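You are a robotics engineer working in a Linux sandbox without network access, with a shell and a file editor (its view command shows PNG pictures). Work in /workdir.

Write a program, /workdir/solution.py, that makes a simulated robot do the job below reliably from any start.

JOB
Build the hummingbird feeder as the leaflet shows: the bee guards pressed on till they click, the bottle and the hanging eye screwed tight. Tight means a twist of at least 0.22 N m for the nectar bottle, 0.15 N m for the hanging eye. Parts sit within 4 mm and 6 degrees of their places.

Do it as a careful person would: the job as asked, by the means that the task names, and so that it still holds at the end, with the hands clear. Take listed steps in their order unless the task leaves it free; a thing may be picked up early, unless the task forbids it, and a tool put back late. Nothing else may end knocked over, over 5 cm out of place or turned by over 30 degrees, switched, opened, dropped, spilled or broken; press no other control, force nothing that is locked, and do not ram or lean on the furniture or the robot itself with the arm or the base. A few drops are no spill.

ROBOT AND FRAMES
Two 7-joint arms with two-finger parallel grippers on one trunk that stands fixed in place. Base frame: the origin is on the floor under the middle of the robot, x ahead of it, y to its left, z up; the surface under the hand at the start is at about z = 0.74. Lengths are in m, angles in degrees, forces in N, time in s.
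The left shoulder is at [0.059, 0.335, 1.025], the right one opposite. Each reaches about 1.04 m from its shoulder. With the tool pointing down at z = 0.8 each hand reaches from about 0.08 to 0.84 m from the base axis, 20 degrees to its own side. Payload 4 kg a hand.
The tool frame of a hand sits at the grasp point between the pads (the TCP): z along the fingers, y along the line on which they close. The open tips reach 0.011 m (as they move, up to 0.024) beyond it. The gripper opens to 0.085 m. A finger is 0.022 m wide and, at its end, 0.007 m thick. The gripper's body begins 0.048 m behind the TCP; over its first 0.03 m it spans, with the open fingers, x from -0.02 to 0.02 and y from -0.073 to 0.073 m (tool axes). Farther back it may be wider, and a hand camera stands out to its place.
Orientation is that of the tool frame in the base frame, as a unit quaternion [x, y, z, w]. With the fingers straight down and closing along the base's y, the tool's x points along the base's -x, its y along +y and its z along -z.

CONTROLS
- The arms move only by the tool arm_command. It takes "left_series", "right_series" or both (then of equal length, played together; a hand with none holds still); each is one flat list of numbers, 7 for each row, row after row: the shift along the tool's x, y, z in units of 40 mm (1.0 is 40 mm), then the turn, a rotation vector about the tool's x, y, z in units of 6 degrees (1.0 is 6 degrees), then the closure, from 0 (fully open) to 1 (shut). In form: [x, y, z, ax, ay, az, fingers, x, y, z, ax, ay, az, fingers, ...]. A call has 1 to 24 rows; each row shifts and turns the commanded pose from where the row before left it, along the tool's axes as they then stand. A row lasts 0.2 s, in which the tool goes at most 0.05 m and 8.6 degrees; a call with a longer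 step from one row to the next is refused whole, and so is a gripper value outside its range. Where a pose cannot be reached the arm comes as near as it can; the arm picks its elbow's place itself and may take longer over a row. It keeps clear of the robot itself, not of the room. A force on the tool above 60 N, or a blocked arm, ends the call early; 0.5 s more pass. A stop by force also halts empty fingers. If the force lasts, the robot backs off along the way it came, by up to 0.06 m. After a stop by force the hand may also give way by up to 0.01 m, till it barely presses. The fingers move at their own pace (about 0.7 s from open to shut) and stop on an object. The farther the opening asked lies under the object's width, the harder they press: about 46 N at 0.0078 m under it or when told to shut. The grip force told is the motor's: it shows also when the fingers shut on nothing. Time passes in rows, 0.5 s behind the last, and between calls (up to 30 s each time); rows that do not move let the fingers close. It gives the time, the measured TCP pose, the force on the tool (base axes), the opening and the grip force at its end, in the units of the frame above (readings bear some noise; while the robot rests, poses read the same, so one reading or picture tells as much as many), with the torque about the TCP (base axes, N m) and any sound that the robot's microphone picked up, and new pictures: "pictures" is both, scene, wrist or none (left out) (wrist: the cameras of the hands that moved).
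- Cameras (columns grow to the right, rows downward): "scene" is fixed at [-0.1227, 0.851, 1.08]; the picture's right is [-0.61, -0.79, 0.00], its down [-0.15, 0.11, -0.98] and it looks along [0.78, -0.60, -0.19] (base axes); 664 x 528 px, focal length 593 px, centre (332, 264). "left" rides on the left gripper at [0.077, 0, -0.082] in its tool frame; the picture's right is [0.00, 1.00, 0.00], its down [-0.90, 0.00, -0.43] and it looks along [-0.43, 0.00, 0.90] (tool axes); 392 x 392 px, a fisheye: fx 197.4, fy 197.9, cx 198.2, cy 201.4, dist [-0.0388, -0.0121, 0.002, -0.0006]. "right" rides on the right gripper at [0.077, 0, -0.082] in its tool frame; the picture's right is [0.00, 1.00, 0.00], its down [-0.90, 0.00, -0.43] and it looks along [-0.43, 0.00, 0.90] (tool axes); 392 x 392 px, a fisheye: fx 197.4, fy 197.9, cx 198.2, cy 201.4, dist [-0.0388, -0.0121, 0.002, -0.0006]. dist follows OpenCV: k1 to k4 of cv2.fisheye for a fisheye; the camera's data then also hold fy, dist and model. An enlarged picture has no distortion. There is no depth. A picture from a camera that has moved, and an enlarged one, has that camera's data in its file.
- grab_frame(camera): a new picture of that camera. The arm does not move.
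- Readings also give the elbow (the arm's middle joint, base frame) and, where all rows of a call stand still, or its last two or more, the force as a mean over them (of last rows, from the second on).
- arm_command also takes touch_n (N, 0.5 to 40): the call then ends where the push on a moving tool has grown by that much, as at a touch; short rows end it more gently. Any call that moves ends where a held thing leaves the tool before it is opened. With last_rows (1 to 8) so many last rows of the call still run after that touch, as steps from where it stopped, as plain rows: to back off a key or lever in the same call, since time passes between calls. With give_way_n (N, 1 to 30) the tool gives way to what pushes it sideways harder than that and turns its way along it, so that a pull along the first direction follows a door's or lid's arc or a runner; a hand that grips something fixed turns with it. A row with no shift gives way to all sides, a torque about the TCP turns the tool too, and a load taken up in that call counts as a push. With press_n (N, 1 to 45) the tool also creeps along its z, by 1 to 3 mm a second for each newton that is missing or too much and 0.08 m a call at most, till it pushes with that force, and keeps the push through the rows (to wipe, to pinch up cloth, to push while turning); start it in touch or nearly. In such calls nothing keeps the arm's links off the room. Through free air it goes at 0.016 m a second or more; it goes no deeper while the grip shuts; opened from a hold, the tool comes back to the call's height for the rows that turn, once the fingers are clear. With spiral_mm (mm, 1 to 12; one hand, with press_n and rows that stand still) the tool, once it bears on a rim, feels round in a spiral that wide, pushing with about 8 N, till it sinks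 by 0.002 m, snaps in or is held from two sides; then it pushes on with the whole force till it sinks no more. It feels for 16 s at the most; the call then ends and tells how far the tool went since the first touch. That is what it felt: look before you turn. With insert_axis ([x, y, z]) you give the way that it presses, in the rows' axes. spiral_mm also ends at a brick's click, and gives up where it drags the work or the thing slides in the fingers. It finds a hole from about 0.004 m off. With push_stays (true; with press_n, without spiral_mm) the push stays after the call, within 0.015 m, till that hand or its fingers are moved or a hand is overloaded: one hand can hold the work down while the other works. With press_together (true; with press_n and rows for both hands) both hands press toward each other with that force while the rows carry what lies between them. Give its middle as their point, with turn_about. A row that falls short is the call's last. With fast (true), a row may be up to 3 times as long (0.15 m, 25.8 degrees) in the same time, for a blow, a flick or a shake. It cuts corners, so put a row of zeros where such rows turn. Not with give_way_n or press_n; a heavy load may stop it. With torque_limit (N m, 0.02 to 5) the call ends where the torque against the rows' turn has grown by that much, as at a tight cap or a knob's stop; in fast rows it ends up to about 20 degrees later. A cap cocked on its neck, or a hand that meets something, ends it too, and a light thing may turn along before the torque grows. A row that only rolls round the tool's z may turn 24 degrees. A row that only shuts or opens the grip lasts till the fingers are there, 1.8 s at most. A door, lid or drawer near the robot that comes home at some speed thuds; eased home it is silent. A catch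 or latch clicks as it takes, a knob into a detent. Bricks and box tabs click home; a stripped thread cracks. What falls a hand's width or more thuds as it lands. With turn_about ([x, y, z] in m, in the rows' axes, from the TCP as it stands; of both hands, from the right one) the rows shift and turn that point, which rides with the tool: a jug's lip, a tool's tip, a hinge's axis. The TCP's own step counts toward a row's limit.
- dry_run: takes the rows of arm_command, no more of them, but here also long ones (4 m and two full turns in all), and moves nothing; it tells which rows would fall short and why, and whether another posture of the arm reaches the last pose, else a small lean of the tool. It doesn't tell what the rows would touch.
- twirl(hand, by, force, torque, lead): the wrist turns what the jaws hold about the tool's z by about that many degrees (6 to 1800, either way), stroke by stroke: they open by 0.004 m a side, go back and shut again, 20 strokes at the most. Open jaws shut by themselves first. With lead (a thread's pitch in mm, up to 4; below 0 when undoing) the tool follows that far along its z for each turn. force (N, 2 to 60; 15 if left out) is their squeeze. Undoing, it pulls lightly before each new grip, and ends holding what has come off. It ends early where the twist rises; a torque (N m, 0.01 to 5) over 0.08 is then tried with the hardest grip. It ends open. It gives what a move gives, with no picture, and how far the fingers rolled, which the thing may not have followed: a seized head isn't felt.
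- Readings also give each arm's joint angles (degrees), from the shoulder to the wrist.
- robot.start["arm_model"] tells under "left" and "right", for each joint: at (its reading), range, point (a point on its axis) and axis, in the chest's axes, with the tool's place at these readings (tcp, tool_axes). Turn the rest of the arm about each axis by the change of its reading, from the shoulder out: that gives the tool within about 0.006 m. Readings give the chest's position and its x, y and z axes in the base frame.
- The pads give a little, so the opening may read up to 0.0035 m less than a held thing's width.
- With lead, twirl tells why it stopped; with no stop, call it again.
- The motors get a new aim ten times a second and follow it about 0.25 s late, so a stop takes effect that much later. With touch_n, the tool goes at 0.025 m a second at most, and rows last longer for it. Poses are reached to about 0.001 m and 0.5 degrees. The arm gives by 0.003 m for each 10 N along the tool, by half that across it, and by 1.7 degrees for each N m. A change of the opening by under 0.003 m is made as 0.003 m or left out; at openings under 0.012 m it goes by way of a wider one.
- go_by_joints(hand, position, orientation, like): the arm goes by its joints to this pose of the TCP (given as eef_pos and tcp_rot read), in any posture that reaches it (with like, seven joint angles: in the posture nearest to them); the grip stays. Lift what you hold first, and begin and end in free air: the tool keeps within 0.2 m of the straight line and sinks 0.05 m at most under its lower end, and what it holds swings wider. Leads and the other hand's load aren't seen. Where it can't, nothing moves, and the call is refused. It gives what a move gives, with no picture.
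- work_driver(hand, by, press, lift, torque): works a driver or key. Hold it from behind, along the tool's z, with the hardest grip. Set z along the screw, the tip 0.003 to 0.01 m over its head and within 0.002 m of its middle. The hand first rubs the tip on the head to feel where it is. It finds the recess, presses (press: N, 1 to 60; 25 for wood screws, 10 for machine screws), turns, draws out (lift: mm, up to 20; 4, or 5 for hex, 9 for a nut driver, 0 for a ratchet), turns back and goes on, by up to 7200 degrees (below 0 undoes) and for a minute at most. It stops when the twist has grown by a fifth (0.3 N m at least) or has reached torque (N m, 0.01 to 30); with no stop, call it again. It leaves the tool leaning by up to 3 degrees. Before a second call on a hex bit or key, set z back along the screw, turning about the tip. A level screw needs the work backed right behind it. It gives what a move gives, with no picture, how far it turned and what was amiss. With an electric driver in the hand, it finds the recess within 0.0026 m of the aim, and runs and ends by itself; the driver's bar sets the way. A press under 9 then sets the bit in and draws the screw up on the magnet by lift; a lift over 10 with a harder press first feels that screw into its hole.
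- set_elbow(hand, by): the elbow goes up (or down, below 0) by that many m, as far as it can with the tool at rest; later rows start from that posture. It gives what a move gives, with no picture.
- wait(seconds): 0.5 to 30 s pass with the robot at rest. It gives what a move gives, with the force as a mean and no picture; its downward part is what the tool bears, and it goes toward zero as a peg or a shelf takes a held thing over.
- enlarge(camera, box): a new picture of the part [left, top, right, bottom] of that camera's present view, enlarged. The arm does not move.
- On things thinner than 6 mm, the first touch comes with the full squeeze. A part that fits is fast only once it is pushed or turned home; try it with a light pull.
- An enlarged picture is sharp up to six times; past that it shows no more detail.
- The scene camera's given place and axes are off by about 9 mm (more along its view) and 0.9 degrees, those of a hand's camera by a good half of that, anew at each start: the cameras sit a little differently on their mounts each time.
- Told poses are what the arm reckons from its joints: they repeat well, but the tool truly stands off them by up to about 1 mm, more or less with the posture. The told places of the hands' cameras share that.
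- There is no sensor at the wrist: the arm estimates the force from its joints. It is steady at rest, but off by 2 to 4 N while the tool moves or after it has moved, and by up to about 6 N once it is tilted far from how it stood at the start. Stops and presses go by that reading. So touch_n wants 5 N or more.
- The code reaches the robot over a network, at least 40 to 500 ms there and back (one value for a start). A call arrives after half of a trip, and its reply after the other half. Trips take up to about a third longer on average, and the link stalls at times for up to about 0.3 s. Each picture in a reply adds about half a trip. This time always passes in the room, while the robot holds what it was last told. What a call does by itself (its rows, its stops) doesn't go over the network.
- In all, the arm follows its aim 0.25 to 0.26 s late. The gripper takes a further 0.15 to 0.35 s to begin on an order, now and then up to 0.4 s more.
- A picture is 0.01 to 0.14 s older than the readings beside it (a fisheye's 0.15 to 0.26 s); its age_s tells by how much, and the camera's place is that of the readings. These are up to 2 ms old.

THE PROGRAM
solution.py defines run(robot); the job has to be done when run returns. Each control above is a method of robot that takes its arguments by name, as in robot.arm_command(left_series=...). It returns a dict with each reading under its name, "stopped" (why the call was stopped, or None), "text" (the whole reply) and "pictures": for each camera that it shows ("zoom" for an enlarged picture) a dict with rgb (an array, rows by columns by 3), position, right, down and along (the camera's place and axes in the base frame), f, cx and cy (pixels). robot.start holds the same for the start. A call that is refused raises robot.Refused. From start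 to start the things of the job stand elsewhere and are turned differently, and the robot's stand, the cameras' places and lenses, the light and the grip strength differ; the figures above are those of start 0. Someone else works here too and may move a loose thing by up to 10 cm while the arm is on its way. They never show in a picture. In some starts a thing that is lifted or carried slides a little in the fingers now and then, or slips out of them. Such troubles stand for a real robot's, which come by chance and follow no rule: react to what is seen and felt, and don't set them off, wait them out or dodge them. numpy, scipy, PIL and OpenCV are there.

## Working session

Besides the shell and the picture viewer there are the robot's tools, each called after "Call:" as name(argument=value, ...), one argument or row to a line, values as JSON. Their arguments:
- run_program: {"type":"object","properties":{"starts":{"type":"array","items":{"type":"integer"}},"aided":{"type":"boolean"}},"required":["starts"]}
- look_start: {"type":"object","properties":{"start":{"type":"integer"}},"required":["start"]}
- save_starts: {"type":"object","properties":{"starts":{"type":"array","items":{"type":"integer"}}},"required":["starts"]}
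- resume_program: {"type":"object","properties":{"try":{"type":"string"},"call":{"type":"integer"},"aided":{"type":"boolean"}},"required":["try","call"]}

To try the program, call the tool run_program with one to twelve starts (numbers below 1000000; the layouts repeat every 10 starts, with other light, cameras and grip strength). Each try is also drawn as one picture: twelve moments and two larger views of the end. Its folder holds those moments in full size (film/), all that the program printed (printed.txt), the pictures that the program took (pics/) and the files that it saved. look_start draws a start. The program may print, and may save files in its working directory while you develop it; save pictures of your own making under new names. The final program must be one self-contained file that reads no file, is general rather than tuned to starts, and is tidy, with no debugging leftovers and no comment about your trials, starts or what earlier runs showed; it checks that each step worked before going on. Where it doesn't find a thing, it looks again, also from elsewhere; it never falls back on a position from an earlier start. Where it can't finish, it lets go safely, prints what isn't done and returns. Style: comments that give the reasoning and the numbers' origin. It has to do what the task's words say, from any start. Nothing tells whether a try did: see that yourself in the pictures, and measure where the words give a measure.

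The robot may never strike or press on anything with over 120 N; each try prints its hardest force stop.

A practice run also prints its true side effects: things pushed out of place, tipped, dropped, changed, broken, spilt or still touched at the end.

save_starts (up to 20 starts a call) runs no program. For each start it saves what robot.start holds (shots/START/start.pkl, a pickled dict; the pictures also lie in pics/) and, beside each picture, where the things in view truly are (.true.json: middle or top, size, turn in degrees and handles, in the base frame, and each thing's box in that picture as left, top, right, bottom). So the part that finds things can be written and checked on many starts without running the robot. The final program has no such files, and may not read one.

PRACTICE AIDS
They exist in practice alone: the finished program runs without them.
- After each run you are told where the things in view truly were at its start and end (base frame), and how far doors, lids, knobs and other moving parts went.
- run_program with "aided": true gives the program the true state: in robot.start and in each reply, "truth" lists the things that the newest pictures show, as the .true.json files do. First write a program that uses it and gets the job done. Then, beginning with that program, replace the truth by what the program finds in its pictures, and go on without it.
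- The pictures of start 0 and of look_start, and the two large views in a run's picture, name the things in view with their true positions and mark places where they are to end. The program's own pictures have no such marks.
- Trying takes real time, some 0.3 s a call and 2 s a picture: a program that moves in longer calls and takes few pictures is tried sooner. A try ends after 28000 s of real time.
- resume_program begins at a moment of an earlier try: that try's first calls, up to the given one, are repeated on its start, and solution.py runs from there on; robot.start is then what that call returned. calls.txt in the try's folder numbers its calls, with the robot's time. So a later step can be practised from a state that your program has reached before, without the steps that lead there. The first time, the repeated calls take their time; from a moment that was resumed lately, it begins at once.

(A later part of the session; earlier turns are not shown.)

```bash
cd /workdir; cat src/7_job*
```

```text
# ---------------------------------------------------------------- handling

class Hands:
    """Finding, taking and putting down. The left hand mounts; the right one fetches from afar and holds."""
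    # Four enlargements that together cover the table in front of a hand, in fisheye pixels.
    TILES = [(79, 116, 208, 253), (93, 43, 207, 134), (188, 116, 318, 253), (190, 43, 304, 134)]

    def __init__(self, robot):
        self.link, self.room = Link(robot), Room()
        self.left, self.right = Arm(self.link, 'left'), Arm(self.link, 'right')
        self.plan = Planner(self.room, self.left, self.right)

    @property
    def base(self):
        return self.room.one(BASE_KIND)

    def go(self, arm, end):
        if arm.goal.near(end, 0.015, 12):
            if not arm.goal.near(end, 0.0025, 2):
                arm.glide(end)
            return
        way = self.plan.route(arm, end)
        if arm.reaches(way):
            arm.glide(*way)
            if arm.load or abs(arm.roll_over) < 95:
                return
        self.unwind(arm)
        way = self.plan.route(arm, end)
        if not arm.reaches(way):
            raise Trouble(f'the {arm.name} hand finds no way')
        arm.glide(*way)

    def unwind(self, arm):
        """Stops high over the table and gets the elbow up and the wrist to mid-range, which opens most ways."""
        hub = Pose(np.array([0.58, 0.33 * arm.side, 1.08]), aim(0, 25))
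        ways = [self.plan.route(arm, end) for end in (hub, Pose(hub.p, arm.goal.R))]
        ways += [[arm.goal + UP * rise] for rise in (0.3, 0.2, 0.12)]
        way = next(filter(arm.reaches, ways), None)
        if way is None:
            raise Trouble(f'the {arm.name} arm is stuck')
        arm.glide(*way)
        arm.jump(hub)

    def park(self, arm):
        rest = Pose(np.array([0.4, 0.56 * arm.side, 1.0]), aim(20 * arm.side))
        if not arm.goal.near(rest, 0.03, 12):
            self.go(arm, rest)

    def travel(self, arm, end):
        """Goes there once the other hand, unless it holds something, is out of the way."""
        other = self.right if arm is self.left else self.left
        if other.grasp is None:
            self.park(other)
        self.go(arm, end)

    def scan(self, arm):
        return [arm.picture(box) for box in self.TILES] + [arm.picture()]

    def take_in(self, views):
        for view in views:
            self.room.chart(view)
        for view in sorted(views, key=lambda view: view.lens is not None):   # the sharp ones first
            self.room.notice(view)

    def survey(self):
        """Maps the table and corrects the places of both hand cameras."""
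        self.room.forget()
        self.left.jump(lookout(0.5, 0.42))
        self.right.jump(lookout(0.5, -0.2))
        views = {}
        for arm in (self.left, self.right):
            arm.gains = arm.gains * arm.picture().balance()
            views[arm] = self.scan(arm)
        self.take_in(views[self.left] + views[self.right])
        self.calibrate(self.right)
        self.travel(self.left, lookout(0.5, 0.14))
        views[self.left] += self.scan(self.left)
        self.take_in(views[self.left][-5:])
        self.calibrate(self.left)
        self.room.forget()
        for arm, seen in views.items():
            for view in seen:
                view.mount(arm.mount)
        self.take_in(views[self.left] + views[self.right])
        self.find(BASE_KIND)
        self.base.seat = Pose(np.zeros(3))

    def calibrate(self, arm):
        """Sees one flat part from near and far and from opposite sides; only the true mount makes them agree."""
        marks = [part for part in self.room.loose(FLOWER_KIND) + self.room.loose(GASKET_KIND) if part.pose.lean < 20]
        marks.sort(key=lambda part: abs(apart(part.middle, arm.shoulder) - 0.5) + 0.08 * (part.kind is GASKET_KIND))
        for mark in marks:
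            shape, heading = mark.kind.shape, arm.heading(mark.middle)
            poses = [self.plan.raised(arm, arm.viewpoint(mark.middle + aside * level(heading), heading + side, 0, far))
                     for side, far, aside in ((-90, 0.27, 0.05), (-90, 0.15, 0), (90, 0.15, 0), (90, 0.27, -0.07))]
            if arm.strain(*poses) == np.inf:
                continue
            views = [arm.look(mark.middle, 0.06)]
            for pose in poses:
                self.go(arm, pose)
                views.append(arm.look(mark.middle, 0.04))
            # An error along the camera's axis makes the mark look higher or lower than it is.
            turns, spread = range(0, 72, 12) if shape.period else (0,), [0.02, 0.02, 0.015, 0, 0, 15]
            fits = [fit(view, shape, mark.pose, 0.022, turns, spread) for view in views]
            fits, mount = [found for found in fits if found.support > 0.45], arm.mount
            if len(fits) < 4:
                self.room.notice(arm.picture())
                continue
            # The views have to agree on which petal is which, so all take their turn from the clearest one.
            clearest = max(fits, key=lambda found: found.support).pose
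            fits = [fit(found.edges.view, shape, Pose(found.pose.p, clearest.R), 0.003, spread=spread) for found in fits]
            fits = [found for found in fits if found.edges]
            pose = Pose(clearest.p * FLAT + UP * mark.floor, clearest.R)
            for _ in range(3):
                mount, pose, miss = calibrate([found.edges for found in fits], pose, mount)
                fits = [fit(found.edges.view, shape, pose, 0.003) for found in fits]
                fits = [found for found in fits if found.support > 0.4]
                if len(fits) < 4:
                    break
            if len(fits) >= 4 and miss < 1.5:
                arm.mount = mount
                return
        raise Trouble(f'the {arm.name} camera could not be checked')

    def find(self, kind):
        """The loose parts of that kind. If none is known, both hands look over the table from ever new places."""
        for x, y in product((0.52, 0.63), (0.14, 0.45, -0.15, -0.4)):
            if self.room.loose(kind):
                break
            arm = self.left if y > 0 else self.right
            self.travel(arm, lookout(x, y + 0.08 * self.plan.whim()))
            self.take_in(self.scan(arm))
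        parts = self.room.loose(kind)
        if not parts:
            raise Trouble(f'no {kind.name} is to be seen')
        return [part for part in parts if part.floor > TABLE + 0.005] or parts   # first what lies on the feeder

    def overlook(self, point):
        """Looks at that place and round it from higher up, and gives the arm that did."""
        arm = self.left if apart(point, self.left.shoulder) < apart(point, self.right.shoulder) + 0.2 else self.right
        self.travel(arm, self.plan.vantage(arm, point, 0.3))
        arm.grip(arm.FULL_OPENING)   # they hide the least so
        if apart(point, self.base.pose.p) < 0.2:
            self.track(arm)
        self.room.notice(arm.look(point, 0.14))
        self.room.notice(arm.picture())
        return arm

    def stray(self, kind):
        """Where a part of that kind lies on or against the feeder, if one does. Two views tell how high."""
        arm = self.overlook(self.base.middle)
        far = arm.look(self.base.middle, 0.14)
        first = self.room.stray(far, kind)
        if first is None or not self.room.misses(kind):
            return None
        point = far.meet(first, TABLE + 0.025)
        self.go(arm, self.plan.vantage(arm, point, 0.18))
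        near = arm.look(point, kind.shape.radius + 0.025)
        second = self.room.stray(near, kind)
        if second is None:
            return None
        floor = TABLE + DECK * (apart(point, self.base.pose.p) < DECK_RADIUS - 0.005)
        height = min(floor + np.arange(4, 40) * MM,
                     key=lambda z: np.hypot(apart(far.meet(first, z), near.meet(second, z)), 0.1 * (z - floor - 0.012)))
        return near.meet(second, height)

    def locate(self, arm, reach=0.012):
        """Finds the feeder in a new picture, by its ring once that is on, and tells whether it did."""
        guide = (self.room.mounted(RING_KIND) or [self.base])[0]
        view = arm.look(guide.middle, guide.kind.shape.radius + reach)
        if arm.load:
            view.hide(arm.load.kind.shape, arm.pose @ arm.hold)
        for part in self.room.mounted(BOTTLE_KIND, MOAT_KIND):
            view.hidden |= view.paint(part.kind.shape.pieces, part.pose, 2)
        found = fit(view, guide.kind.shape, guide.pose, reach, range(-36, 36, 6))
        if found.support < 0.45 or found.seen < 40:
            return False
        self.room.move_base(found.pose @ guide.seat.inverse())
        return True

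    def track(self, arm):
        """Finds the feeder from where the hand is, or else from higher up and as far off as it may have been moved."""
        if not self.locate(arm):
            self.go(arm, self.plan.vantage(arm, self.base.middle, 0.3))
            self.locate(arm, 0.11)
            if not self.locate(arm, 0.02):
                raise Trouble('the feeder is not where it was')

    def confirm(self, arm, part):
        """Measures the part from close by, and notes whatever else has changed round it."""
        kind = part.kind
        if part.floor > TABLE + 0.005:
            self.track(arm)
        self.room.notice(arm.picture())
        if part in self.room.parts:
            view = arm.look(part.middle, kind.shape.radius + 0.015)
            if part.seat is not None:
                found = fit(view, kind.face(part.pose), part.pose, 0.004, range(-90, 90, 15))
            else:
                # A long part that lies half under the hand could be taken the wrong way round afresh.
                known = fit(view, kind.shape, part.pose, 0.01) if kind.leans[0] and part.pose.lean > 20 else Fit(None)
                found = identify(view, kind, view.project(part.middle), part.floor, 0.012, known)
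            if found.support > 0.3:
                part.pose, part.sharpness = found.pose, view.scale(part.middle)
                return
            if part.seat is None:
                self.room.parts.remove(part)
        raise Trouble(f'the {kind.name} is not where it was seen')

    def take(self, parts, decide):
        """Takes one of the parts as decide() plans it, before and after a close look. Gives the grasp, or None."""
        grasp = decide(parts)
        for look in range(4):
            if grasp is None:
                return None
            self.plan.detour = 0.4 * 3 ** look   # so that it does not waver between two grasps that are about as good
            arm, part, planned = grasp.arm, grasp.part, grasp.tool
            arm.asked = grasp.grip.wide * MM
            self.travel(arm, planned + UP * HOVER)
            self.confirm(arm, part)
            grasp = decide([part])
            if grasp and grasp.arm is arm and grasp.tool.near(planned, 0.012, 12):
                self.pick_up(grasp)
                return grasp
        raise Trouble(f'the {part.kind.name} looks different each time')

    def pick_up(self, grasp):
        arm = grasp.arm
        self.close(grasp, grasp.tool + UP * HOVER)
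        arm.load, arm.hold = grasp.part, arm.pose.inverse() @ grasp.part.pose
        arm.hold.p[1] = grasp.hold.p[1]   # the fingers centre it

    def close(self, grasp, start):
        """Feels its way from the start to the grasp and shuts the fingers."""
        arm, name = grasp.arm, grasp.part.kind.name
        arm.asked = grasp.grip.wide * MM
        self.travel(arm, start)
        if abs(arm.opening - arm.asked) > 0.004:
            arm.grip(arm.asked)
        arm.grasp = grasp
        if not arm.feel(grasp.tool, 0.003):
            raise Trouble(f'the fingers met something on their way to the {name}')
        if grasp.grip.gauged:
            self.gauge(grasp)
        if grasp.grip.tight is None:
            arm.pinch()
        else:
            arm.grip(grasp.grip.tight * MM)
        if not arm.holds(grasp.grip):
            raise Trouble(f'the fingers missed the {name}')

    def gauge(self, grasp):
        """Sets the fingertips' height from a touch of the table, as told poses are off by up to 1 mm."""
        arm, tool = grasp.arm, grasp.tool
        gap = tool.p[2] - fingertip(arm.opening) - grasp.part.floor
        arm.push(-UP * (gap + 0.004))
        tool += UP * (arm.pose.p[2] + gap - self.plan.whim() * MM - tool.p[2])
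        for above in (0.004, 0.0015, 0):   # the last steps go one way, as a joint that reverses sticks
            arm.glide(tool + UP * above)

    def let_go(self, arm):
        """Opens the fingers and draws them back."""
        grip, part = arm.grasp.grip, arm.grasp.part
        on_feeder = part.seat is not None and grip is part.kind.upright
        arm.relax()
        arm.load = None
        arm.grip((part.kind.fitting.release if on_feeder else grip.wide) * MM)
        arm.grasp = None
        arm.glide(withdrawn(arm.goal, part.kind))

    def set_down(self, grasp):
        arm, part = grasp.arm, grasp.part
        tool = grasp.goal @ arm.hold.inverse()
        self.travel(arm, tool + UP * (0.03 if grasp.grip.tight is None else 0.015))   # it may hang any way down
        arm.feel(tool + -UP * 0.004, 0.007, 0.004)
        lean = min(part.kind.leans, key=lambda lean: abs(lean - grasp.goal.lean))
        yaw = azimuth(grasp.goal.axis) if lean else grasp.goal.yaw
        part.pose, part.sharpness = part.kind.shape.resting(grasp.goal(part.kind.shape.middle), TABLE, lean, yaw), 0
        self.let_go(arm)

    def free(self, arm, here):
        """Gets the hand empty and clear. A loose part goes to a free place on the table, or else down right here."""
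        part = arm.load
        if part and part.seat is None:
            if not arm.holds(arm.grasp.grip):
                self.room.parts = self.room.others(part)   # it fell, and has to be found anew
                arm.load = None
            else:
                part.pose = arm.pose @ arm.hold
                grasp = Grasp(arm, part, arm.grasp.grip, arm.pose, 0)
                if not here and self.plan.onto_table(grasp, self.plan.crowding(part)) < np.inf:
                    return self.set_down(grasp)
                arm.feel(arm.goal + -UP * (part.floor - TABLE + 0.005), np.inf)
                part.pose = arm.pose @ arm.hold
        if arm.grasp:
            self.let_go(arm)

    def recover(self):
        """Frees both hands and looks at the place where the step went wrong."""
        busy = min((self.left, self.right), key=lambda arm: (arm.grasp is None, arm.pose.p[2]))
        place = busy.pose.p * FLAT + UP * TABLE
        for arm in (self.right, self.left):
            for attempt in range(6):
                with suppress(Trouble):
                    self.free(arm, attempt > 2)
                    break
        if self.left.grasp is None and self.right.grasp is None and self.room.mounted(BASE_KIND):
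            with suppress(Trouble):
                self.overlook(place)
< truncated lines 310-446 >
...self.left
        if apart(self.base.pose.p, arm.shoulder) < limit and self.plan.home is None:
            return
        self.make_room()
        self.travel(arm, self.plan.vantage(arm, self.base.middle, 0.22))
        self.track(arm)
        self.hold_feeder(arm, BOTTLE_KIND if self.room.mounted(BOTTLE_KIND) else BASE_KIND)
        shift = self.plan.berth(limit - 0.008) - self.base.pose.p
        arm.glide(arm.goal + shift, step=0.008)
        self.room.move_base(self.base.pose + shift)
        self.plan.home = None
        self.let_go(arm)
        self.track(arm)

    def hold_feeder(self, arm, kind):
        grasp = self.plan.anchor(arm, kind)
        if grasp is None:
            raise Trouble(f'the {arm.name} hand cannot get hold of the feeder')
        self.close(grasp, withdrawn(grasp.tool, kind))

    def line_up(self, grasp):
        """Holds the part just short of its seat, measures both from that one place and gives the seat's pose."""
        arm, kind = grasp.arm, grasp.part.kind
        fitting = kind.fitting
        for _ in range(3):
            goal = self.base.pose @ grasp.seat
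            tool = goal @ arm.hold.inverse() + UP * (fitting.clear - fitting.seat) * MM
            start = tool + -level(tool.yaw) * fitting.short * MM
            self.travel(arm, start)
            self.track(arm)
            if (self.base.pose @ grasp.seat).near(goal, 0.008, 8):
                break
            self.plan.onto_feeder(grasp, self.plan.crowding(grasp.part))
        else:
            raise Trouble('the feeder does not stay in its place')
        if not arm.goal.near(start, 0.01, 10):
            self.go(arm, start)
        held, guess = arm.pose @ arm.hold, Pose(self.base.pose(grasp.seat.p * FLAT), self.base.pose.R)
        shape = kind.face(held)
        view = arm.look(held(shape.middle), shape.radius + 0.008)
        # The wide ring may droop in the fingers; the other parts keep the height and lean at which they were taken.
        spread = [0.005, 0.005, 0.003, 3, 3, 3] if kind is RING_KIND else None
        found = fit(view, shape, held, 0.003 if kind is EYE_KIND else 0.006, spread=spread)
        if found.support < 0.35 or not arm.holds(grasp.grip):
            raise Trouble('it has slid in the fingers')
        arm.hold = arm.pose.inverse() @ found.pose
        view = arm.look(guess(fitting.spigot.middle), 0.06 if kind is RING_KIND else 0.025)
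        view.hide(kind.shape, found.pose)
        spigot = fit(view, fitting.spigot, guess, 0.005 if fitting.spigot in (NECK, STUD) else 0.0035)
        pose = spigot.pose if spigot.support > 0.35 else guess
        return pose @ Pose(grasp.seat.p * UP, grasp.seat.R)

    def insert(self, arm, goal, fitting):
        """Lowers the part onto that seat, and tells whether it went on."""
        def at(height):
            return goal.p * FLAT + UP * (TABLE + height * MM)

        arm.glide(*(Pose(at(height), goal.R) @ arm.hold.inverse() for height in (fitting.clear, fitting.top + 5)),
                  step=0.02)
        # A joint that reverses sticks for a moment and throws the hand off by up to 1 mm, so it is set right on the way.
        for height in (fitting.top + 3, fitting.top + 1.5):
            arm.glide(arm.goal + (at(height) - arm.pose(arm.hold.p)))
        end = arm.goal + -UP * (arm.pose(arm.hold.p) - at(fitting.entered - 10))[2]
        return arm.feel(end, 0.01, fitting.pace * MM)

    def put_on(self, kind):
        """Fetches a part and sets it on its seat. The left hand still holds it."""
        grasp = self.fetch(kind)
        arm, part = grasp.arm, grasp.part
        for nudge in self.NUDGES:
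            goal = self.line_up(grasp) + aim(arm.goal.yaw) @ [*nudge, 0] * MM
            self.link.sounds = ''
            if self.insert(arm, goal, kind.fitting):
                part.seat, part.pose = grasp.seat, self.base.pose @ grasp.seat
                return part
            arm.glide(arm.goal + UP * 0.01)
        raise Trouble('it does not go on')

    def check(self, part):
        """Looks whether the part sits in its place. If not, it counts as loose again, unless it is screwed on."""
        arm, shape = self.left, part.kind.face(part.pose)
        self.track(arm)
        view = arm.look(part.pose(shape.middle), shape.radius + 0.012)
        found = fit(view, shape, part.pose, 0.005, shape.turns)
        seen = found.support > 0.3
        part.done = seen and found.pose.near(part.pose, 0.004, 180 if part.wound else 4)
        if not part.done:
            if not part.wound:
                part.pose, part.seat, part.sharpness = found.pose if seen else part.pose, None, 0
            raise Trouble('it does not sit right')

    def press(self, arm, limit):
        """Pushes down, giving way sideways, until something clicks or the push reaches the limit in N."""
        for depth in [0.01] + [0.004] * 12:
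            force = arm.read('wrist_force')
            if 'snap' in self.link.sounds or force[2] > limit:
                break
            arm.push(force * FLAT * 0.3 * MM * (force[2] > 10) - UP * depth)
        arm.relax()
        return 'snap' in self.link.sounds

    def touch_down(self, point, opening):
        """Brings the left fingertips, that far apart, down on what lies at the point; tells the height they stop at."""
        arm = self.left
        tools = [pads_at(point + UP * 0.003, arm.heading(point), tilt, 0.003, opening) for tilt in (0, 10, 20, 30)]
        tool = next((tool for tool in tools if arm.strain(tool, tool + UP * 0.04) < 0.8), tools[-1])
        arm.asked = opening
        self.travel(arm, tool + UP * 0.025)
        arm.grip(opening)
        arm.feel(tool + -UP * 0.004, 0.007)
        return arm.pose.p[2] - tool.p[2]

    def fit_ring(self):
        ring = self.room.one(RING_KIND)
        if ring is None or ring.seat is None:
            self.make_room()
            ring = self.put_on(RING_KIND)
            self.let_go(self.left)
        # From now on the ring shows where the feeder is, so its place on the base is measured with care.
        self.travel(self.left, self.plan.vantage(self.left, self.base.middle, 0.22))
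        self.track(self.left)
        view = self.left.look(self.base.middle, RING_RADIUS + 0.005)
        rim, posts = fit(view, RING, ring.pose, 0.004), fit(view, POSTS, self.base.pose, 0.004, range(-36, 36, 3))
        if min(rim.support, posts.support) < 0.35:
            raise Trouble('the ring and the posts are not seen clearly')
        self.base.pose, ring.pose, ring.seat = posts.pose, rim.pose, posts.pose.inverse() @ rim.pose
        if abs(nearest(ring.seat.yaw, 0, 72)) > 3.5:
            ring.seat = None
            raise Trouble('its spokes are not in line with the posts')
        ring.done = True

    def fit_gasket(self):
        if not self.room.mounted(GASKET_KIND):
            self.draw_near(0.65)
            self.put_on(GASKET_KIND)
            self.let_go(self.left)
        # It was let go at the top of the neck and may have caught on the thread; fingers astride the neck push it home.
        gasket = self.room.one(GASKET_KIND)
        self.track(self.left)
        if self.touch_down(gasket.pose(UP * 0.006), 0.033) > 0.003:
            self.press(self.left, 15)
        self.left.glide(self.left.goal + UP * 0.05)
        self.check(gasket)

    def fit_flower(self):
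        flower = next((part for part in self.room.mounted(FLOWER_KIND) if not part.done), None)
        if flower is None:
            flower = self.put_on(FLOWER_KIND)
            self.let_go(self.left)
        self.check(flower)

    def fit_guard(self):
        arm = self.left
        guard = next((part for part in self.room.mounted(GUARD_KIND) if not part.done), None)
        if guard is None:
            guard = self.put_on(GUARD_KIND)
            guard.done = self.press(arm, 44)   # more would slide it through the fingers
            self.let_go(arm)
        if not guard.done:
            self.travel(arm, self.plan.vantage(arm, guard.middle, 0.18))
            self.check(guard)
            guard.done, self.link.sounds = False, ''
            self.touch_down(guard.pose(UP * 0.016), 0)
            guard.done = self.press(arm, 50)   # the arm stops itself at 60 N
            arm.glide(arm.goal + UP * 0.03)
        if not guard.done:
            raise Trouble('it does not click')

    def fit_bottle(self):
        self.screw_on(BOTTLE_KIND)

    def fit_moat(self):
        if self.room.mounted(EYE_KIND):
            return self.centre_moat()
        if not self.room.mounted(MOAT_KIND):
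            self.put_on(MOAT_KIND)
            self.let_go(self.left)
        self.check(self.room.one(MOAT_KIND))

    def fit_eye(self):
        eye = self.screw_on(EYE_KIND)
        # 4 mm are allowed, and the measure is good to about 1 mm.
        if apart(*self.axes()) > min(3 + 0.3 * self.plan.doubt, 4) * MM:
            self.room.one(MOAT_KIND).done = eye.done = False
            self.retake(eye)
            self.hold_feeder(self.right, BOTTLE_KIND)
            self.wind(eye, -min(120, self.left.wrist + 160), 6)
            raise Trouble('the moat has wandered off its axis')

    def axes(self):
        """Where the axes of the eye and of the moat under it are, measured in one picture."""
        arm, eye, moat = self.left, self.room.one(EYE_KIND), self.room.one(MOAT_KIND)
        view = arm.look(moat.pose(UP * 0.02), 0.045)
        pose = fit(view, CROWN, eye.pose, 0.005, CROWN.turns).pose
        view.hide(EYE, pose)
        found = fit(view, MOAT, Pose(pose.p * FLAT + moat.pose.p * UP), 0.007)
        if found.support < 0.3:
            raise Trouble('the moat is not seen clearly')
        return pose.p, found.pose.p

    def centre_moat(self):
        """Pushes the moat back under the slackened eye, by shutting the fingers round it on the eye's axis."""
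        arm, moat, grip = self.left, self.room.one(MOAT_KIND), MOAT_KIND.upright
        self.travel(arm, self.plan.vantage(arm, moat.middle, 0.16))
        self.track(arm)
        axis, middle = self.axes()
        side = nearest(azimuth(middle - axis) + 90, arm.heading(axis), 180)
        tool = pads_at(axis * FLAT + moat.pose(UP * grip.at * MM) * UP, side, 0, grip.depth * MM, grip.width * MM)
        self.close(Grasp(arm, moat, grip, tool, 0), tool + UP * HOVER)
        self.let_go(arm)
        arm.glide(tool + UP * HOVER)   # past the top of the eye
        moat.done = True   # it is measured again once the eye is tight

    def screw_on(self, kind):
        """Screws a part on and makes it tight."""
        if self.room.mounted(kind):
            self.retake(self.room.one(kind))
        else:
            self.draw_near(0.666)
            self.reckon(self.put_on(kind), 0)
        part = self.left.load
        self.run_down(part)
        self.hold_feeder(self.right, THREADS[kind].anchor)
        self.tighten(part)
        self.let_go(self.left)
        self.let_go(self.right)
        self.check(part)
        return part

    def retake(self, part):
        self.draw_near(0.645)   # the hand has to get higher over it than when it brought it
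        if not self.take([part], self.plan.in_place):
            raise Trouble('it cannot be taken hold of again')

    def reckon(self, part, by):
        """Notes that the part has been turned on by that angle, and how high it now stands."""
        thread = THREADS[part.kind]
        part.wound += by
        part.seat = Pose(UP * (part.kind.fitting.seat * MM + thread.pitch * max(0, thread.angle - part.wound) / 360),
                         part.seat.R)

    def wind(self, part, by, rate=23):
        """Turns the part on by that angle, following its thread."""
        self.left.roll(by, THREADS[part.kind].pitch * by / 360, rate)
        self.reckon(part, by)

    def regrip(self, part):
        """Takes a new hold half a turn back, as high as the part now stands, and bears on it with a few N."""
        arm, foot = self.left, TABLE + part.seat.p[2]
        held = arm.pose @ arm.hold
        arm.grip(part.kind.fitting.release * MM)
        arm.roll(-180, arm.goal(arm.grasp.hold.p)[2] - foot)
        arm.grip(0)
        if not arm.holds(arm.grasp.grip):
            raise Trouble('the fingers missed it')
        arm.hold = arm.pose.inverse() @ Pose(held.p * FLAT + UP * foot, held.R)
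        arm.push(-UP * 0.003)

    def run_down(self, part):
        """Screws the part on with one hand until it seats, which shows by the light feeder turning along."""
        arm, thread = self.left, THREADS[part.kind]
        arm.push(-UP * 0.003)
        while part.wound < thread.angle - 61:
            if arm.wrist > 70:
                self.regrip(part)
            self.wind(part, min(thread.angle - 60 - part.wound, 100 - arm.wrist))
        # The rest goes slowly: a jerk would turn the loose ring and flowers on the base.
        self.locate(arm)
        for _ in range(18):
            if arm.wrist > 80:
                self.regrip(part)
            before = self.base.pose.yaw
            self.wind(part, 30, 6)
            if self.locate(arm) and nearest(self.base.pose.yaw - before, 0, 72) < -8:
                if arm.wrist > 50:
                    self.regrip(part)
                    self.locate(arm)
                return
        raise Trouble('its thread does not take')

    def tighten(self, part):
        """Turns on in small steps, against the right hand, until both arms feel the twist."""
        arm, holder, (coarse, fine) = self.left, self.right, THREADS[part.kind].steps
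        lever = apart(holder.grasp.part.pose.p, self.base.pose.p)

        def borne():
            return -holder.read('torque')[2] - np.cross(holder.pose.p - arm.pose.p, holder.read('wrist_force'))[2]

        zero, rest, limit = borne(), arm.read('wrist_force'), part.wound + 150
        turning, holding = [0] * 4, [0] * 4   # single readings scatter by 0.1 N m, so four are averaged
        while np.mean(turning[-4:]) < TWIST * (1 if np.mean(holding[-4:]) > 0.7 * TWIST else 1.5):
            if part.wound > limit:
                raise Trouble('it does not get tight')
            if arm.wrist > 140:
                self.regrip(part)
            self.wind(part, fine if np.mean(turning[-2:]) > 0.6 * TWIST else coarse)
            turning.append(arm.read('torque')[2])
            # Held by one guard, the feeder also pushes the turning hand aside, with the twist over that lever.
            holding.append(max(borne() - zero, lever * apart(arm.read('wrist_force'), rest)))
        # The arms are wound up like springs, and would throw the feeder about if they let go now.
        for _ in range(4):
            self.wind(part, -coarse)
            if arm.read('torque')[2] < 0.15:
                break


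def run(robot):
    job = Job(robot)
    undone = job.build()
    for arm in (job.right, job.left):
        with suppress(Trouble):
            job.park(arm)
    print('Not done: ' + ', '.join(kind.name for kind in undone) if undone else 'The feeder is built.')
```

```bash
cd /workdir; sed -n 305,452p src/7_job.py
```

```text
                    self.free(arm, attempt > 2)
                    break
        if self.left.grasp is None and self.right.grasp is None and self.room.mounted(BASE_KIND):
            with suppress(Trouble):
                self.overlook(place)


def lookout(x, y):
    return Pose(np.array([x, y, 1.04]), aim(0, 25))


# --------------------------------------------------------------------- job

@dataclass(frozen=True)
class Thread:
    pitch: float
    angle: float     # from the first touch to the seat
    steps: tuple     # degrees between two torque readings, while it is far from tight and when it is nearly so
    anchor: Kind     # the part by which the other hand holds the feeder


# Held by a guard the feeder gives some 70 degrees for each N m; held by the bottle it is far stiffer.
THREADS = {BOTTLE_KIND: Thread(0.003, 720, (5, 2), GUARD_KIND), EYE_KIND: Thread(0.001, 1440, (1.5, 0.5), BOTTLE_KIND)}
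# 0.22 and 0.15 N m are asked. Friction in the joints puts an arm's reading off by up to 0.2 N m.
TWIST = 0.42


class Job(Hands):
    PATIENCE = 12   # failures in a row before it gives up
    # For a part that stands on the rim, in mm; the narrowest holes take their post from 0.7 mm off.
    NUDGES = [(0, 0), (-1, 0), (1, 0), (0, 1), (0, -1), (0, 0)]

    def build(self):
        """Works through the leaflet, and gives the kinds of part that are not done."""
        steps = {BASE_KIND: self.begin, RING_KIND: self.fit_ring, GASKET_KIND: self.fit_gasket,
                 FLOWER_KIND: self.fit_flower, GUARD_KIND: self.fit_guard, BOTTLE_KIND: self.fit_bottle,
                 MOAT_KIND: self.fit_moat, EYE_KIND: self.fit_eye}
        most = 0
        while True:
            undone = [kind for kind in steps if self.room.wants(kind)]
            if not undone or self.plan.doubt >= self.PATIENCE or self.left.grasp or self.right.grasp:
                return undone
            try:
                if self.plan.doubt and self.room.mounted(BASE_KIND):
                    self.rescue()
                steps[undone[0]]()
            except Trouble as trouble:
                print(f'{undone[0].name}: {trouble}')
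                self.plan.doubt += 1
                self.recover()
            # Once all parts of a kind are on, any other of that kind was a mistaken sighting.
            self.room.parts = [part for part in self.room.parts if part.seat is not None or self.room.wants(part.kind)]
            done = sum(part.done for part in self.room.parts)
            if done > most:
                most, self.plan.doubt = done, 0

    def begin(self):
        self.survey()
        self.base.done = True

    def relocate(self, parts, decide):
        """Moves one of these parts to a free place on the table."""
        grasp = self.take(parts, decide)
        if grasp is None:
            raise Trouble('a part that is in the way cannot be moved')
        self.set_down(grasp)

    def fetch(self, kind):
        """Gets a part of that kind into the left hand, upright and fit for a seat, and gives the grasp."""
        checked = False
        for _ in range(8):
            parts = self.find(kind)
            grasp = self.take(parts, self.plan.next_move)
            if grasp is None and not checked:   # they may lie otherwise than it seemed from afar
                checked = True
                for part in parts:
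                    self.confirm(self.overlook(part.middle), part)
            elif grasp is None:
                self.dislodge(parts)
            elif grasp.seat is None:
                self.set_down(grasp)
            else:
                return grasp
        raise Trouble('it cannot be brought to the feeder')

    def dislodge(self, parts):
        """Gets one of the parts, none of which can be taken the proper way, to lie differently or more freely."""
        if any(self.pluck(part) for part in parts):
            return
        for part in parts:
            if self.room.off_feeder(part.points) < 0.03:
                self.set_aside(part.middle)
                raise Trouble('the feeder was in the way')
        self.relocate(self.plan.blockers(parts), self.plan.clearance)

    def pluck(self, part):
        """Moves the part to a free place without regard to how it lies, and tells whether there was a way to."""
        grasp = self.plan.pluck(part)
        if grasp:
            self.pick_up(grasp)
            self.set_down(grasp)
            self.room.parts = self.room.others(part)
            self.overlook(grasp.goal.p)
        return grasp is not None

    def rescue(self):
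        """Gets missing parts that have fallen on the feeder or into its ring back on the bare table."""
        for kind in KINDS:
            while kind is not RING_KIND and self.room.misses(kind):
                point = self.stray(kind)
                if point is None:
                    break
                # Every third time, what the fingers keep missing is treated as out of their reach.
                if self.plan.doubt % 3 == 0 or not self.pluck(Part(kind, Pose(point - kind.shape.middle))):
                    self.set_aside(point)
                if self.room.misses(kind):
                    raise Trouble(f'the {kind.name} that fell is still missing')

    def set_aside(self, point):
        """Lifts the feeder off what lies at that point, in its ring or against it."""
        arm = self.left
        self.hold_feeder(arm, BOTTLE_KIND if self.room.mounted(BOTTLE_KIND) else BASE_KIND)
        shift = self.plan.refuge(arm.goal, point)
        if self.plan.home is None:
            self.plan.home = self.base.pose.p
        arm.glide(arm.goal + UP * LIFT, arm.goal + UP * LIFT + shift, step=0.008)
        self.room.move_base(self.base.pose + shift)
        arm.feel(arm.goal + -UP * (LIFT + 0.004), 0.007, 0.003)
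        self.let_go(arm)
        self.overlook(point)

    def make_room(self):
        """Clears the table where the feeder stands and where it is to stand, as far out as its ring."""
        for _ in range(8):
            parts = [part for part in self.room.loose() if part.kind is not RING_KIND and self.plan.in_berth(part)]
            if not parts:
                return
            self.relocate(parts, self.plan.relocation)

    def draw_near(self, limit):
        """Slides the feeder to within that distance of the left shoulder, where the upright hand reaches over it."""
        arm = self.left
        if apart(self.base.pose.p, arm.shoulder) < limit and self.plan.home is None:
            return
        self.make_room()
        self.travel(arm, self.plan.vantage(arm, self.base.middle, 0.22))
        self.track(arm)
        self.hold_feeder(arm, BOTTLE_KIND if self.room.mounted(BOTTLE_KIND) else BASE_KIND)
```

```bash
cd /workdir; cat src/1_base.py src/5_arm.py
```

```text
"""Builds the hummingbird feeder in the leaflet's order.

The hand cameras find each part by its colour and fit its outline to it. The
part in the fingers and the place it goes to are measured in the same picture,
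and every step is checked by eye or by feel before the next one begins.
Lengths are in m and angles in degrees, unless marked as mm.
"""
from contextlib import suppress
from dataclasses import dataclass, field
from functools import cached_property, lru_cache
from itertools import product

import cv2
import numpy as np
from scipy.spatial.transform import Rotation

MM = 1e-3
UP = np.array([0.0, 0.0, 1.0])
FLAT = np.array([1.0, 1.0, 0.0])


class Trouble(Exception):
    """A step did not go as planned; the job looks again and retries it."""


# ---------------------------------------------------------------- geometry

def spin(vector):
    """Rotation matrix of a rotation vector in degrees."""
    return cv2.Rodrigues(np.radians(np.asarray(vector, float)))[0]


def turn_of(R):
    """Rotation vector of a rotation matrix, in degrees."""
    return np.degrees(Rotation.from_matrix(R).as_rotvec())


def level(azimuth):
    """The level unit vector with that azimuth."""
    return np.array([np.cos(np.radians(azimuth)), np.sin(np.radians(azimuth)), 0.0])


def azimuth(vector):
    return np.degrees(np.arctan2(vector[1], vector[0]))


def nearest(angle, to, period=360):
    """The angle plus that multiple of the period which brings it nearest to another."""
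    return to + (angle - to + period / 2) % period - period / 2


def aim(side, tilt=0):
    """Tool axes with the camera towards the azimuth side and the fingers tilted that way from straight down."""
    return spin(UP * side) @ spin((0, -tilt, 0)) @ np.diag([1.0, -1.0, -1.0])


def swing(start, end):
    """The smallest rotation that takes one direction into another, as a rotation vector."""
    pivot = np.cross(start, end)
    sine = np.linalg.norm(pivot)
    return pivot * np.degrees(np.arctan2(sine, start @ end)) / max(sine, 1e-9)


def apart(a, b):
    """Distance as seen from above."""
    return float(np.hypot(a[0] - b[0], a[1] - b[1]))


def ramp(value, low, high):
    return np.clip((value - low) / (high - low), 0, 1)


@dataclass
class Pose:
    p: np.ndarray
    R: np.ndarray = field(default_factory=lambda: np.eye(3))

    def __matmul__(self, other):
        return Pose(self.p + self.R @ other.p, self.R @ other.R)

    def __add__(self, shift):
        return Pose(self.p + shift, self.R)

    def __call__(self, points):
        return np.asarray(points) @ self.R.T + self.p

    def inverse(self):
        return Pose(-self.R.T @ self.p, self.R.T)

    def nudged(self, step):
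        """Shifted by step[:3] and turned about its own origin by step[3:6], both in base axes."""
        return Pose(self.p + step[:3], spin(step[3:6]) @ self.R)

    def turned(self, vector, about):
        """Turned by that rotation vector about a point, both in the base frame."""
        return Pose(about + spin(vector) @ (self.p - about), spin(vector) @ self.R)

    def near(self, other, distance, angle):
        return np.linalg.norm(self.p - other.p) < distance and np.linalg.norm(turn_of(self.R.T @ other.R)) < angle

    @property
    def axis(self):
        return self.R[:, 2]

    @property
    def lean(self):
        """Angle between its z and the vertical."""
        return float(np.degrees(np.arccos(np.clip(self.R[2, 2], -1, 1))))

    @property
    def yaw(self):
        return azimuth(self.R[:, 0])


# -------------------------------------------------------------------- arms

class Link:
    """Passes calls to the robot and keeps its latest readings and the sounds heard."""

    def __init__(self, robot):
        self.robot, self.readings, self.sounds = robot, robot.start, ''

    def call(self, control, **arguments):
        try:
            reply = getattr(self.robot, control)(**arguments)
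        except self.robot.Refused as refusal:
            raise Trouble(f'{control} was refused: {refusal}') from None
        if 'clock' in reply:
            self.readings = reply
        self.sounds += ''.join(line for line in reply['text'].splitlines() if line.startswith('heard'))
        return reply


class Arm:
    """One arm with its hand and camera."""
    UPPER_ARM, FOREARM, HAND = 0.4208, 0.3144, 0.3095   # between the joints of robot.start['arm_model']
    FULL_OPENING = 0.0855

    def __init__(self, link, name):
        self.link, self.name = link, name
        self.side = 1 if name == 'left' else -1
        self.shoulder = np.array([0.059, 0.335 * self.side, 1.025])
        self.goal = self.pose        # rows are steps from the commanded pose, so it is reckoned along
        self.asked = self.FULL_OPENING
        self.load = self.hold = None   # the part in the fingers, and its pose in the tool's frame
        self.grasp = None              # how the fingers are set round a part, until they are clear of it again
        self.mount, self.gains = np.zeros(6), np.ones(3)   # corrections of the camera's place and colours
        self.fisheye = View(link.readings['pictures'][name], self.pose, self.opening, self.mount)

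    def read(self, name):
        return np.array(self.link.readings[f'{self.name}_{name}'], float)

    @property
    def pose(self):
        return Pose(self.read('eef_pos'), Rotation.from_quat(self.read('tcp_rot')).as_matrix())

    @property
    def opening(self):
        return float(self.read('opening'))

    @property
    def wrist(self):
        """The angle of the last joint."""
        return self.read('joint angles')[6]

    @property
    def roll_over(self):
        """The forearm's roll. Past a quarter turn, the last joint is far from where posture() expects it."""
        return self.read('joint angles')[4]

    def holds(self, grip):
        """Whether the fingers press on something as wide as that grip."""
        return self.read('finger_force') > 4 and -grip.give < self.opening / MM - grip.width < 3

    def cloud(self):
        """Points on the hand and on its load, in the tool's frame."""
        points = hand_points(round(max(self.opening, self.asked) / MM))
        return np.vstack([points, self.hold(self.load.kind.shape.corners)]) if self.load else points

    def heading(self, point):
        return azimuth(point - self.shoulder)

    def posture(self, pose):
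        """With the elbow up: the wrist's place and its three joint angles, counted as on the left arm."""
        wrist = pose.p - self.HAND * pose.axis
        span = np.linalg.norm(wrist - self.shoulder)
        bend = np.arccos(min(1, max(-1, (self.FOREARM ** 2 + span ** 2 - self.UPPER_ARM ** 2)
                                    / (2 * self.FOREARM * span))))
        pitch = np.degrees(np.arccos((wrist[2] - self.shoulder[2]) / span) + bend)
        M = spin((0, -pitch, 0)) @ spin(-UP * self.heading(wrist)) @ pose.R * [-1, -1, 1]
        j6 = np.copysign(np.degrees(np.arccos(min(1, max(-1, M[2, 2])))), M[0, 2])
        # In a straight wrist only the sum of joints 5 and 7 counts.
        j5 = np.degrees(np.arctan(M[1, 2] / (M[0, 2] or 1e-9))) * min(1, abs(j6) / 20)
        twist = np.degrees(np.arctan2(M[1, 0] - M[0, 1], M[0, 0] + M[1, 1]))
        return wrist, j5, j6, nearest(twist - j5, 0)

    def strain(self, *poses):
        """0 if all poses are easy, 1 at the edge of what the arm can do, infinite beyond it."""
        ease = 1
        for pose in poses:
            wrist, j5, j6, j7 = self.posture(pose)
            span = np.linalg.norm(wrist - self.shoulder)
            # The arm is straight at 0.735 m, joints 6 and 7 end at 117 and 175, and the trunk has to be cleared.
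            ease = min(ease, (0.722 - span) / 0.08, (span - 0.3) / 0.06, (110 - abs(j6)) / 25,
                       (160 - max(abs(j7), abs(j5 + j7))) / 70,
                       (np.hypot(*wrist[:2]) - 0.29) / 0.06, (self.side * wrist[1] + 0.25) / 0.1)
            if ease < 0:
                return np.inf
        return 1 - ease

    def between(self, start, end):
        """Poses a row apart from start to end, rolling the way that the wrist can go."""
        ends = []
        for pose in (start, end):
            wrist, j5, _, j7 = self.posture(pose)
            lean = swing(-UP, pose.axis)
            roll = nearest(azimuth((spin(-lean) @ pose.R)[:, 0]), self.heading(wrist) - j5 - j7)
            ends.append(np.array([*pose.p, *lean[:2], roll]))
        change = ends[1] - ends[0]
        count = int(max(np.linalg.norm(change[:3]) / 0.042, np.linalg.norm(change[3:]) / 7.5)) + 1
        return [Pose(x[:3], spin((x[3], x[4], 0)) @ aim(x[5])) for x in np.linspace(*ends, count + 1)]

    def rows(self, poses, step=0.048, turn=8.4):
        """The rows, each a shift and a turn, that lead from the commanded pose through these."""
        rows = []
        for start, end in zip([self.goal, *poses], poses):
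            move = start.inverse() @ end
            vector = turn_of(move.R)
            count = int(max(np.linalg.norm(move.p) / step, np.linalg.norm(vector) / turn)) + 1
            rows += [np.append(spin(-vector * k / count) @ move.p, vector) / count for k in range(count)]
        return rows

    def series(self, rows):
        closure = 1 - self.asked / self.FULL_OPENING
        units = [0.04] * 3 + [6] * 3
        return {f'{self.name}_series': [round(float(x), 6) for row in rows for x in (*(row / units), closure)]}

    def reaches(self, poses):
        """Whether the arm, from its present posture, can follow these poses."""
        every = len(poses) // 22 + 1
        rows = self.rows(poses[::-every][::-1], 4, 360)
        return 'fall short' not in self.link.call('dry_run', **self.series(rows))['text']

    def play(self, rows, **options):
        """Plays the rows, and tells whether the touch asked for ended them."""
        for first in range(0, len(rows), 24):
            start, some = self.goal, rows[first:first + 24]
            reply = self.link.call('arm_command', **self.series(some), **options)
            for row in some:
                self.goal = self.goal @ Pose(row[:3], spin(row[3:]))
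            if reply['stopped'] and "on the row's line" in reply['stopped']:
                line = self.goal.p - start.p
                self.goal = Pose(start.p + line * (line @ (self.pose.p - start.p)) / (line @ line), self.goal.R)
                return True
            if reply['stopped'] or 'out of reach' in reply['text']:
                self.goal = self.pose
                raise Trouble(reply['stopped'] or f'the {self.name} hand fell short')
        return False

    def glide(self, *poses, step=0.048):
        """Moves through free air. The next move makes up for the error that friction leaves in this one."""
        self.play(self.rows(poses, step) + [np.zeros(6)])
        if not self.goal.near(self.pose, 0.008, 4):
            self.relax()
            raise Trouble(f'the {self.name} hand was held up')
        self.goal = self.pose

    def feel(self, end, slack, step=0.0049):
        """Goes to the pose until it touches something, and tells whether it came within the slack of it.

        The force estimate is off by up to 4 N on the move, so a touch that comes too early is tried twice.
        """
        line = end.p - self.goal.p
        for _ in range(2):
            self.play(self.rows([end], step), touch_n=6)
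            if (end.p - self.pose.p) @ line < slack * np.linalg.norm(line):
                return True
        return False

    def push(self, shift):
        """Shifts the commanded pose; against something firm the arm gives, by about 1 mm for 1.4 N."""
        self.play(self.rows([self.goal + shift]))

    def relax(self):
        """Takes all force off the tool, so that it does not jump when the fingers open."""
        self.play(self.rows([self.pose]))

    def roll(self, by, advance, rate=23):
        """Turns about the tool's z, by so much a row at the most, and advances along it meanwhile."""
        count = int(abs(by) / rate) + 1
        self.play([np.array([0, 0, advance, 0, 0, by]) / count] * count)

    def grip(self, opening):
        self.asked = opening
        self.play([np.zeros(6)])

    def pinch(self):
        """Shuts the fingers step by step until they press on something. Under 12 mm they make no small steps."""
        while self.asked > 0 and self.read('finger_force') < 15:
            self.grip(self.asked - 0.004 if self.asked > 0.016 else 0)

    def jump(self, pose):
        """Goes to the pose by the joints, into the posture with the elbow up.

        A forearm that has rolled over comes back in stages, as the hand swings out by 0.27 m on the way.
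        """
        wrist, j5, j6, j7 = self.posture(pose)
        final = [-self.side * self.heading(wrist), 15, 0, 95, self.side * j5, j6, self.side * j7]
        stages = np.linspace(self.read('joint angles'), final, 5)[1:-1] if abs(self.roll_over) > 60 else []
        for stop, angles in [(self.tool_at(angles), angles) for angles in stages] + [(pose, final)]:
            stop += UP * max(0, pose.p[2] - stop.p[2])
            reply = self.link.call('go_by_joints', hand=self.name, like=[float(x) for x in angles],
                                   position=stop.p.tolist(), orientation=Rotation.from_matrix(stop.R).as_quat().tolist())
            self.goal = self.pose if reply['stopped'] else stop
            if reply['stopped']:
                raise Trouble(reply['stopped'])

    def tool_at(self, angles):
        """The tool's pose at these joint angles."""
        model = {name: np.array(value) for name, value in self.link.robot.start['arm_model'][self.name].items()}
        pose = Pose(model['tcp'], model['tool_axes'].T)
        for k in reversed(range(7)):
            pose = pose.turned(model['axis'][k] * (angles[k] - model['at'][k]), model['point'][k])
        return pose + self.shoulder * UP   # the chest stands upright, level with the shoulders

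    def viewpoint(self, point, side, tilt, distance):
        """The tool's pose from which the camera looks straight at the point."""
        R = aim(side, tilt)
        return Pose(point - R @ (np.array([0.077, 0, -0.082]) + distance * np.array([-0.43, 0, 0.9])), R)

    def picture(self, box=None):
        """A new view from this hand: the whole fisheye picture, or that box of it enlarged."""
        if box is None:
            picture = self.link.call('grab_frame', camera=self.name)['pictures'][self.name]
        else:
            picture = self.link.call('enlarge', camera=self.name, box=[int(x) for x in box])['pictures']['zoom']
        return View(picture, self.pose, self.opening, self.mount, self.gains)

    def look(self, point, radius):
        """A view of that ball, enlarged if it lies within 50 degrees of the lens's axis."""
        self.fisheye.mount(self.mount)
        point = (self.fisheye.tool @ self.pose.inverse())(point)
        pixel, half = self.fisheye.project(point), max(radius * self.fisheye.scale(point), 28)
        if np.linalg.norm(pixel - self.fisheye.middle) + 1.2 * half > 170:
            return self.picture()
        return self.picture(np.rint([*(pixel - half), *(pixel + half)]))
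```

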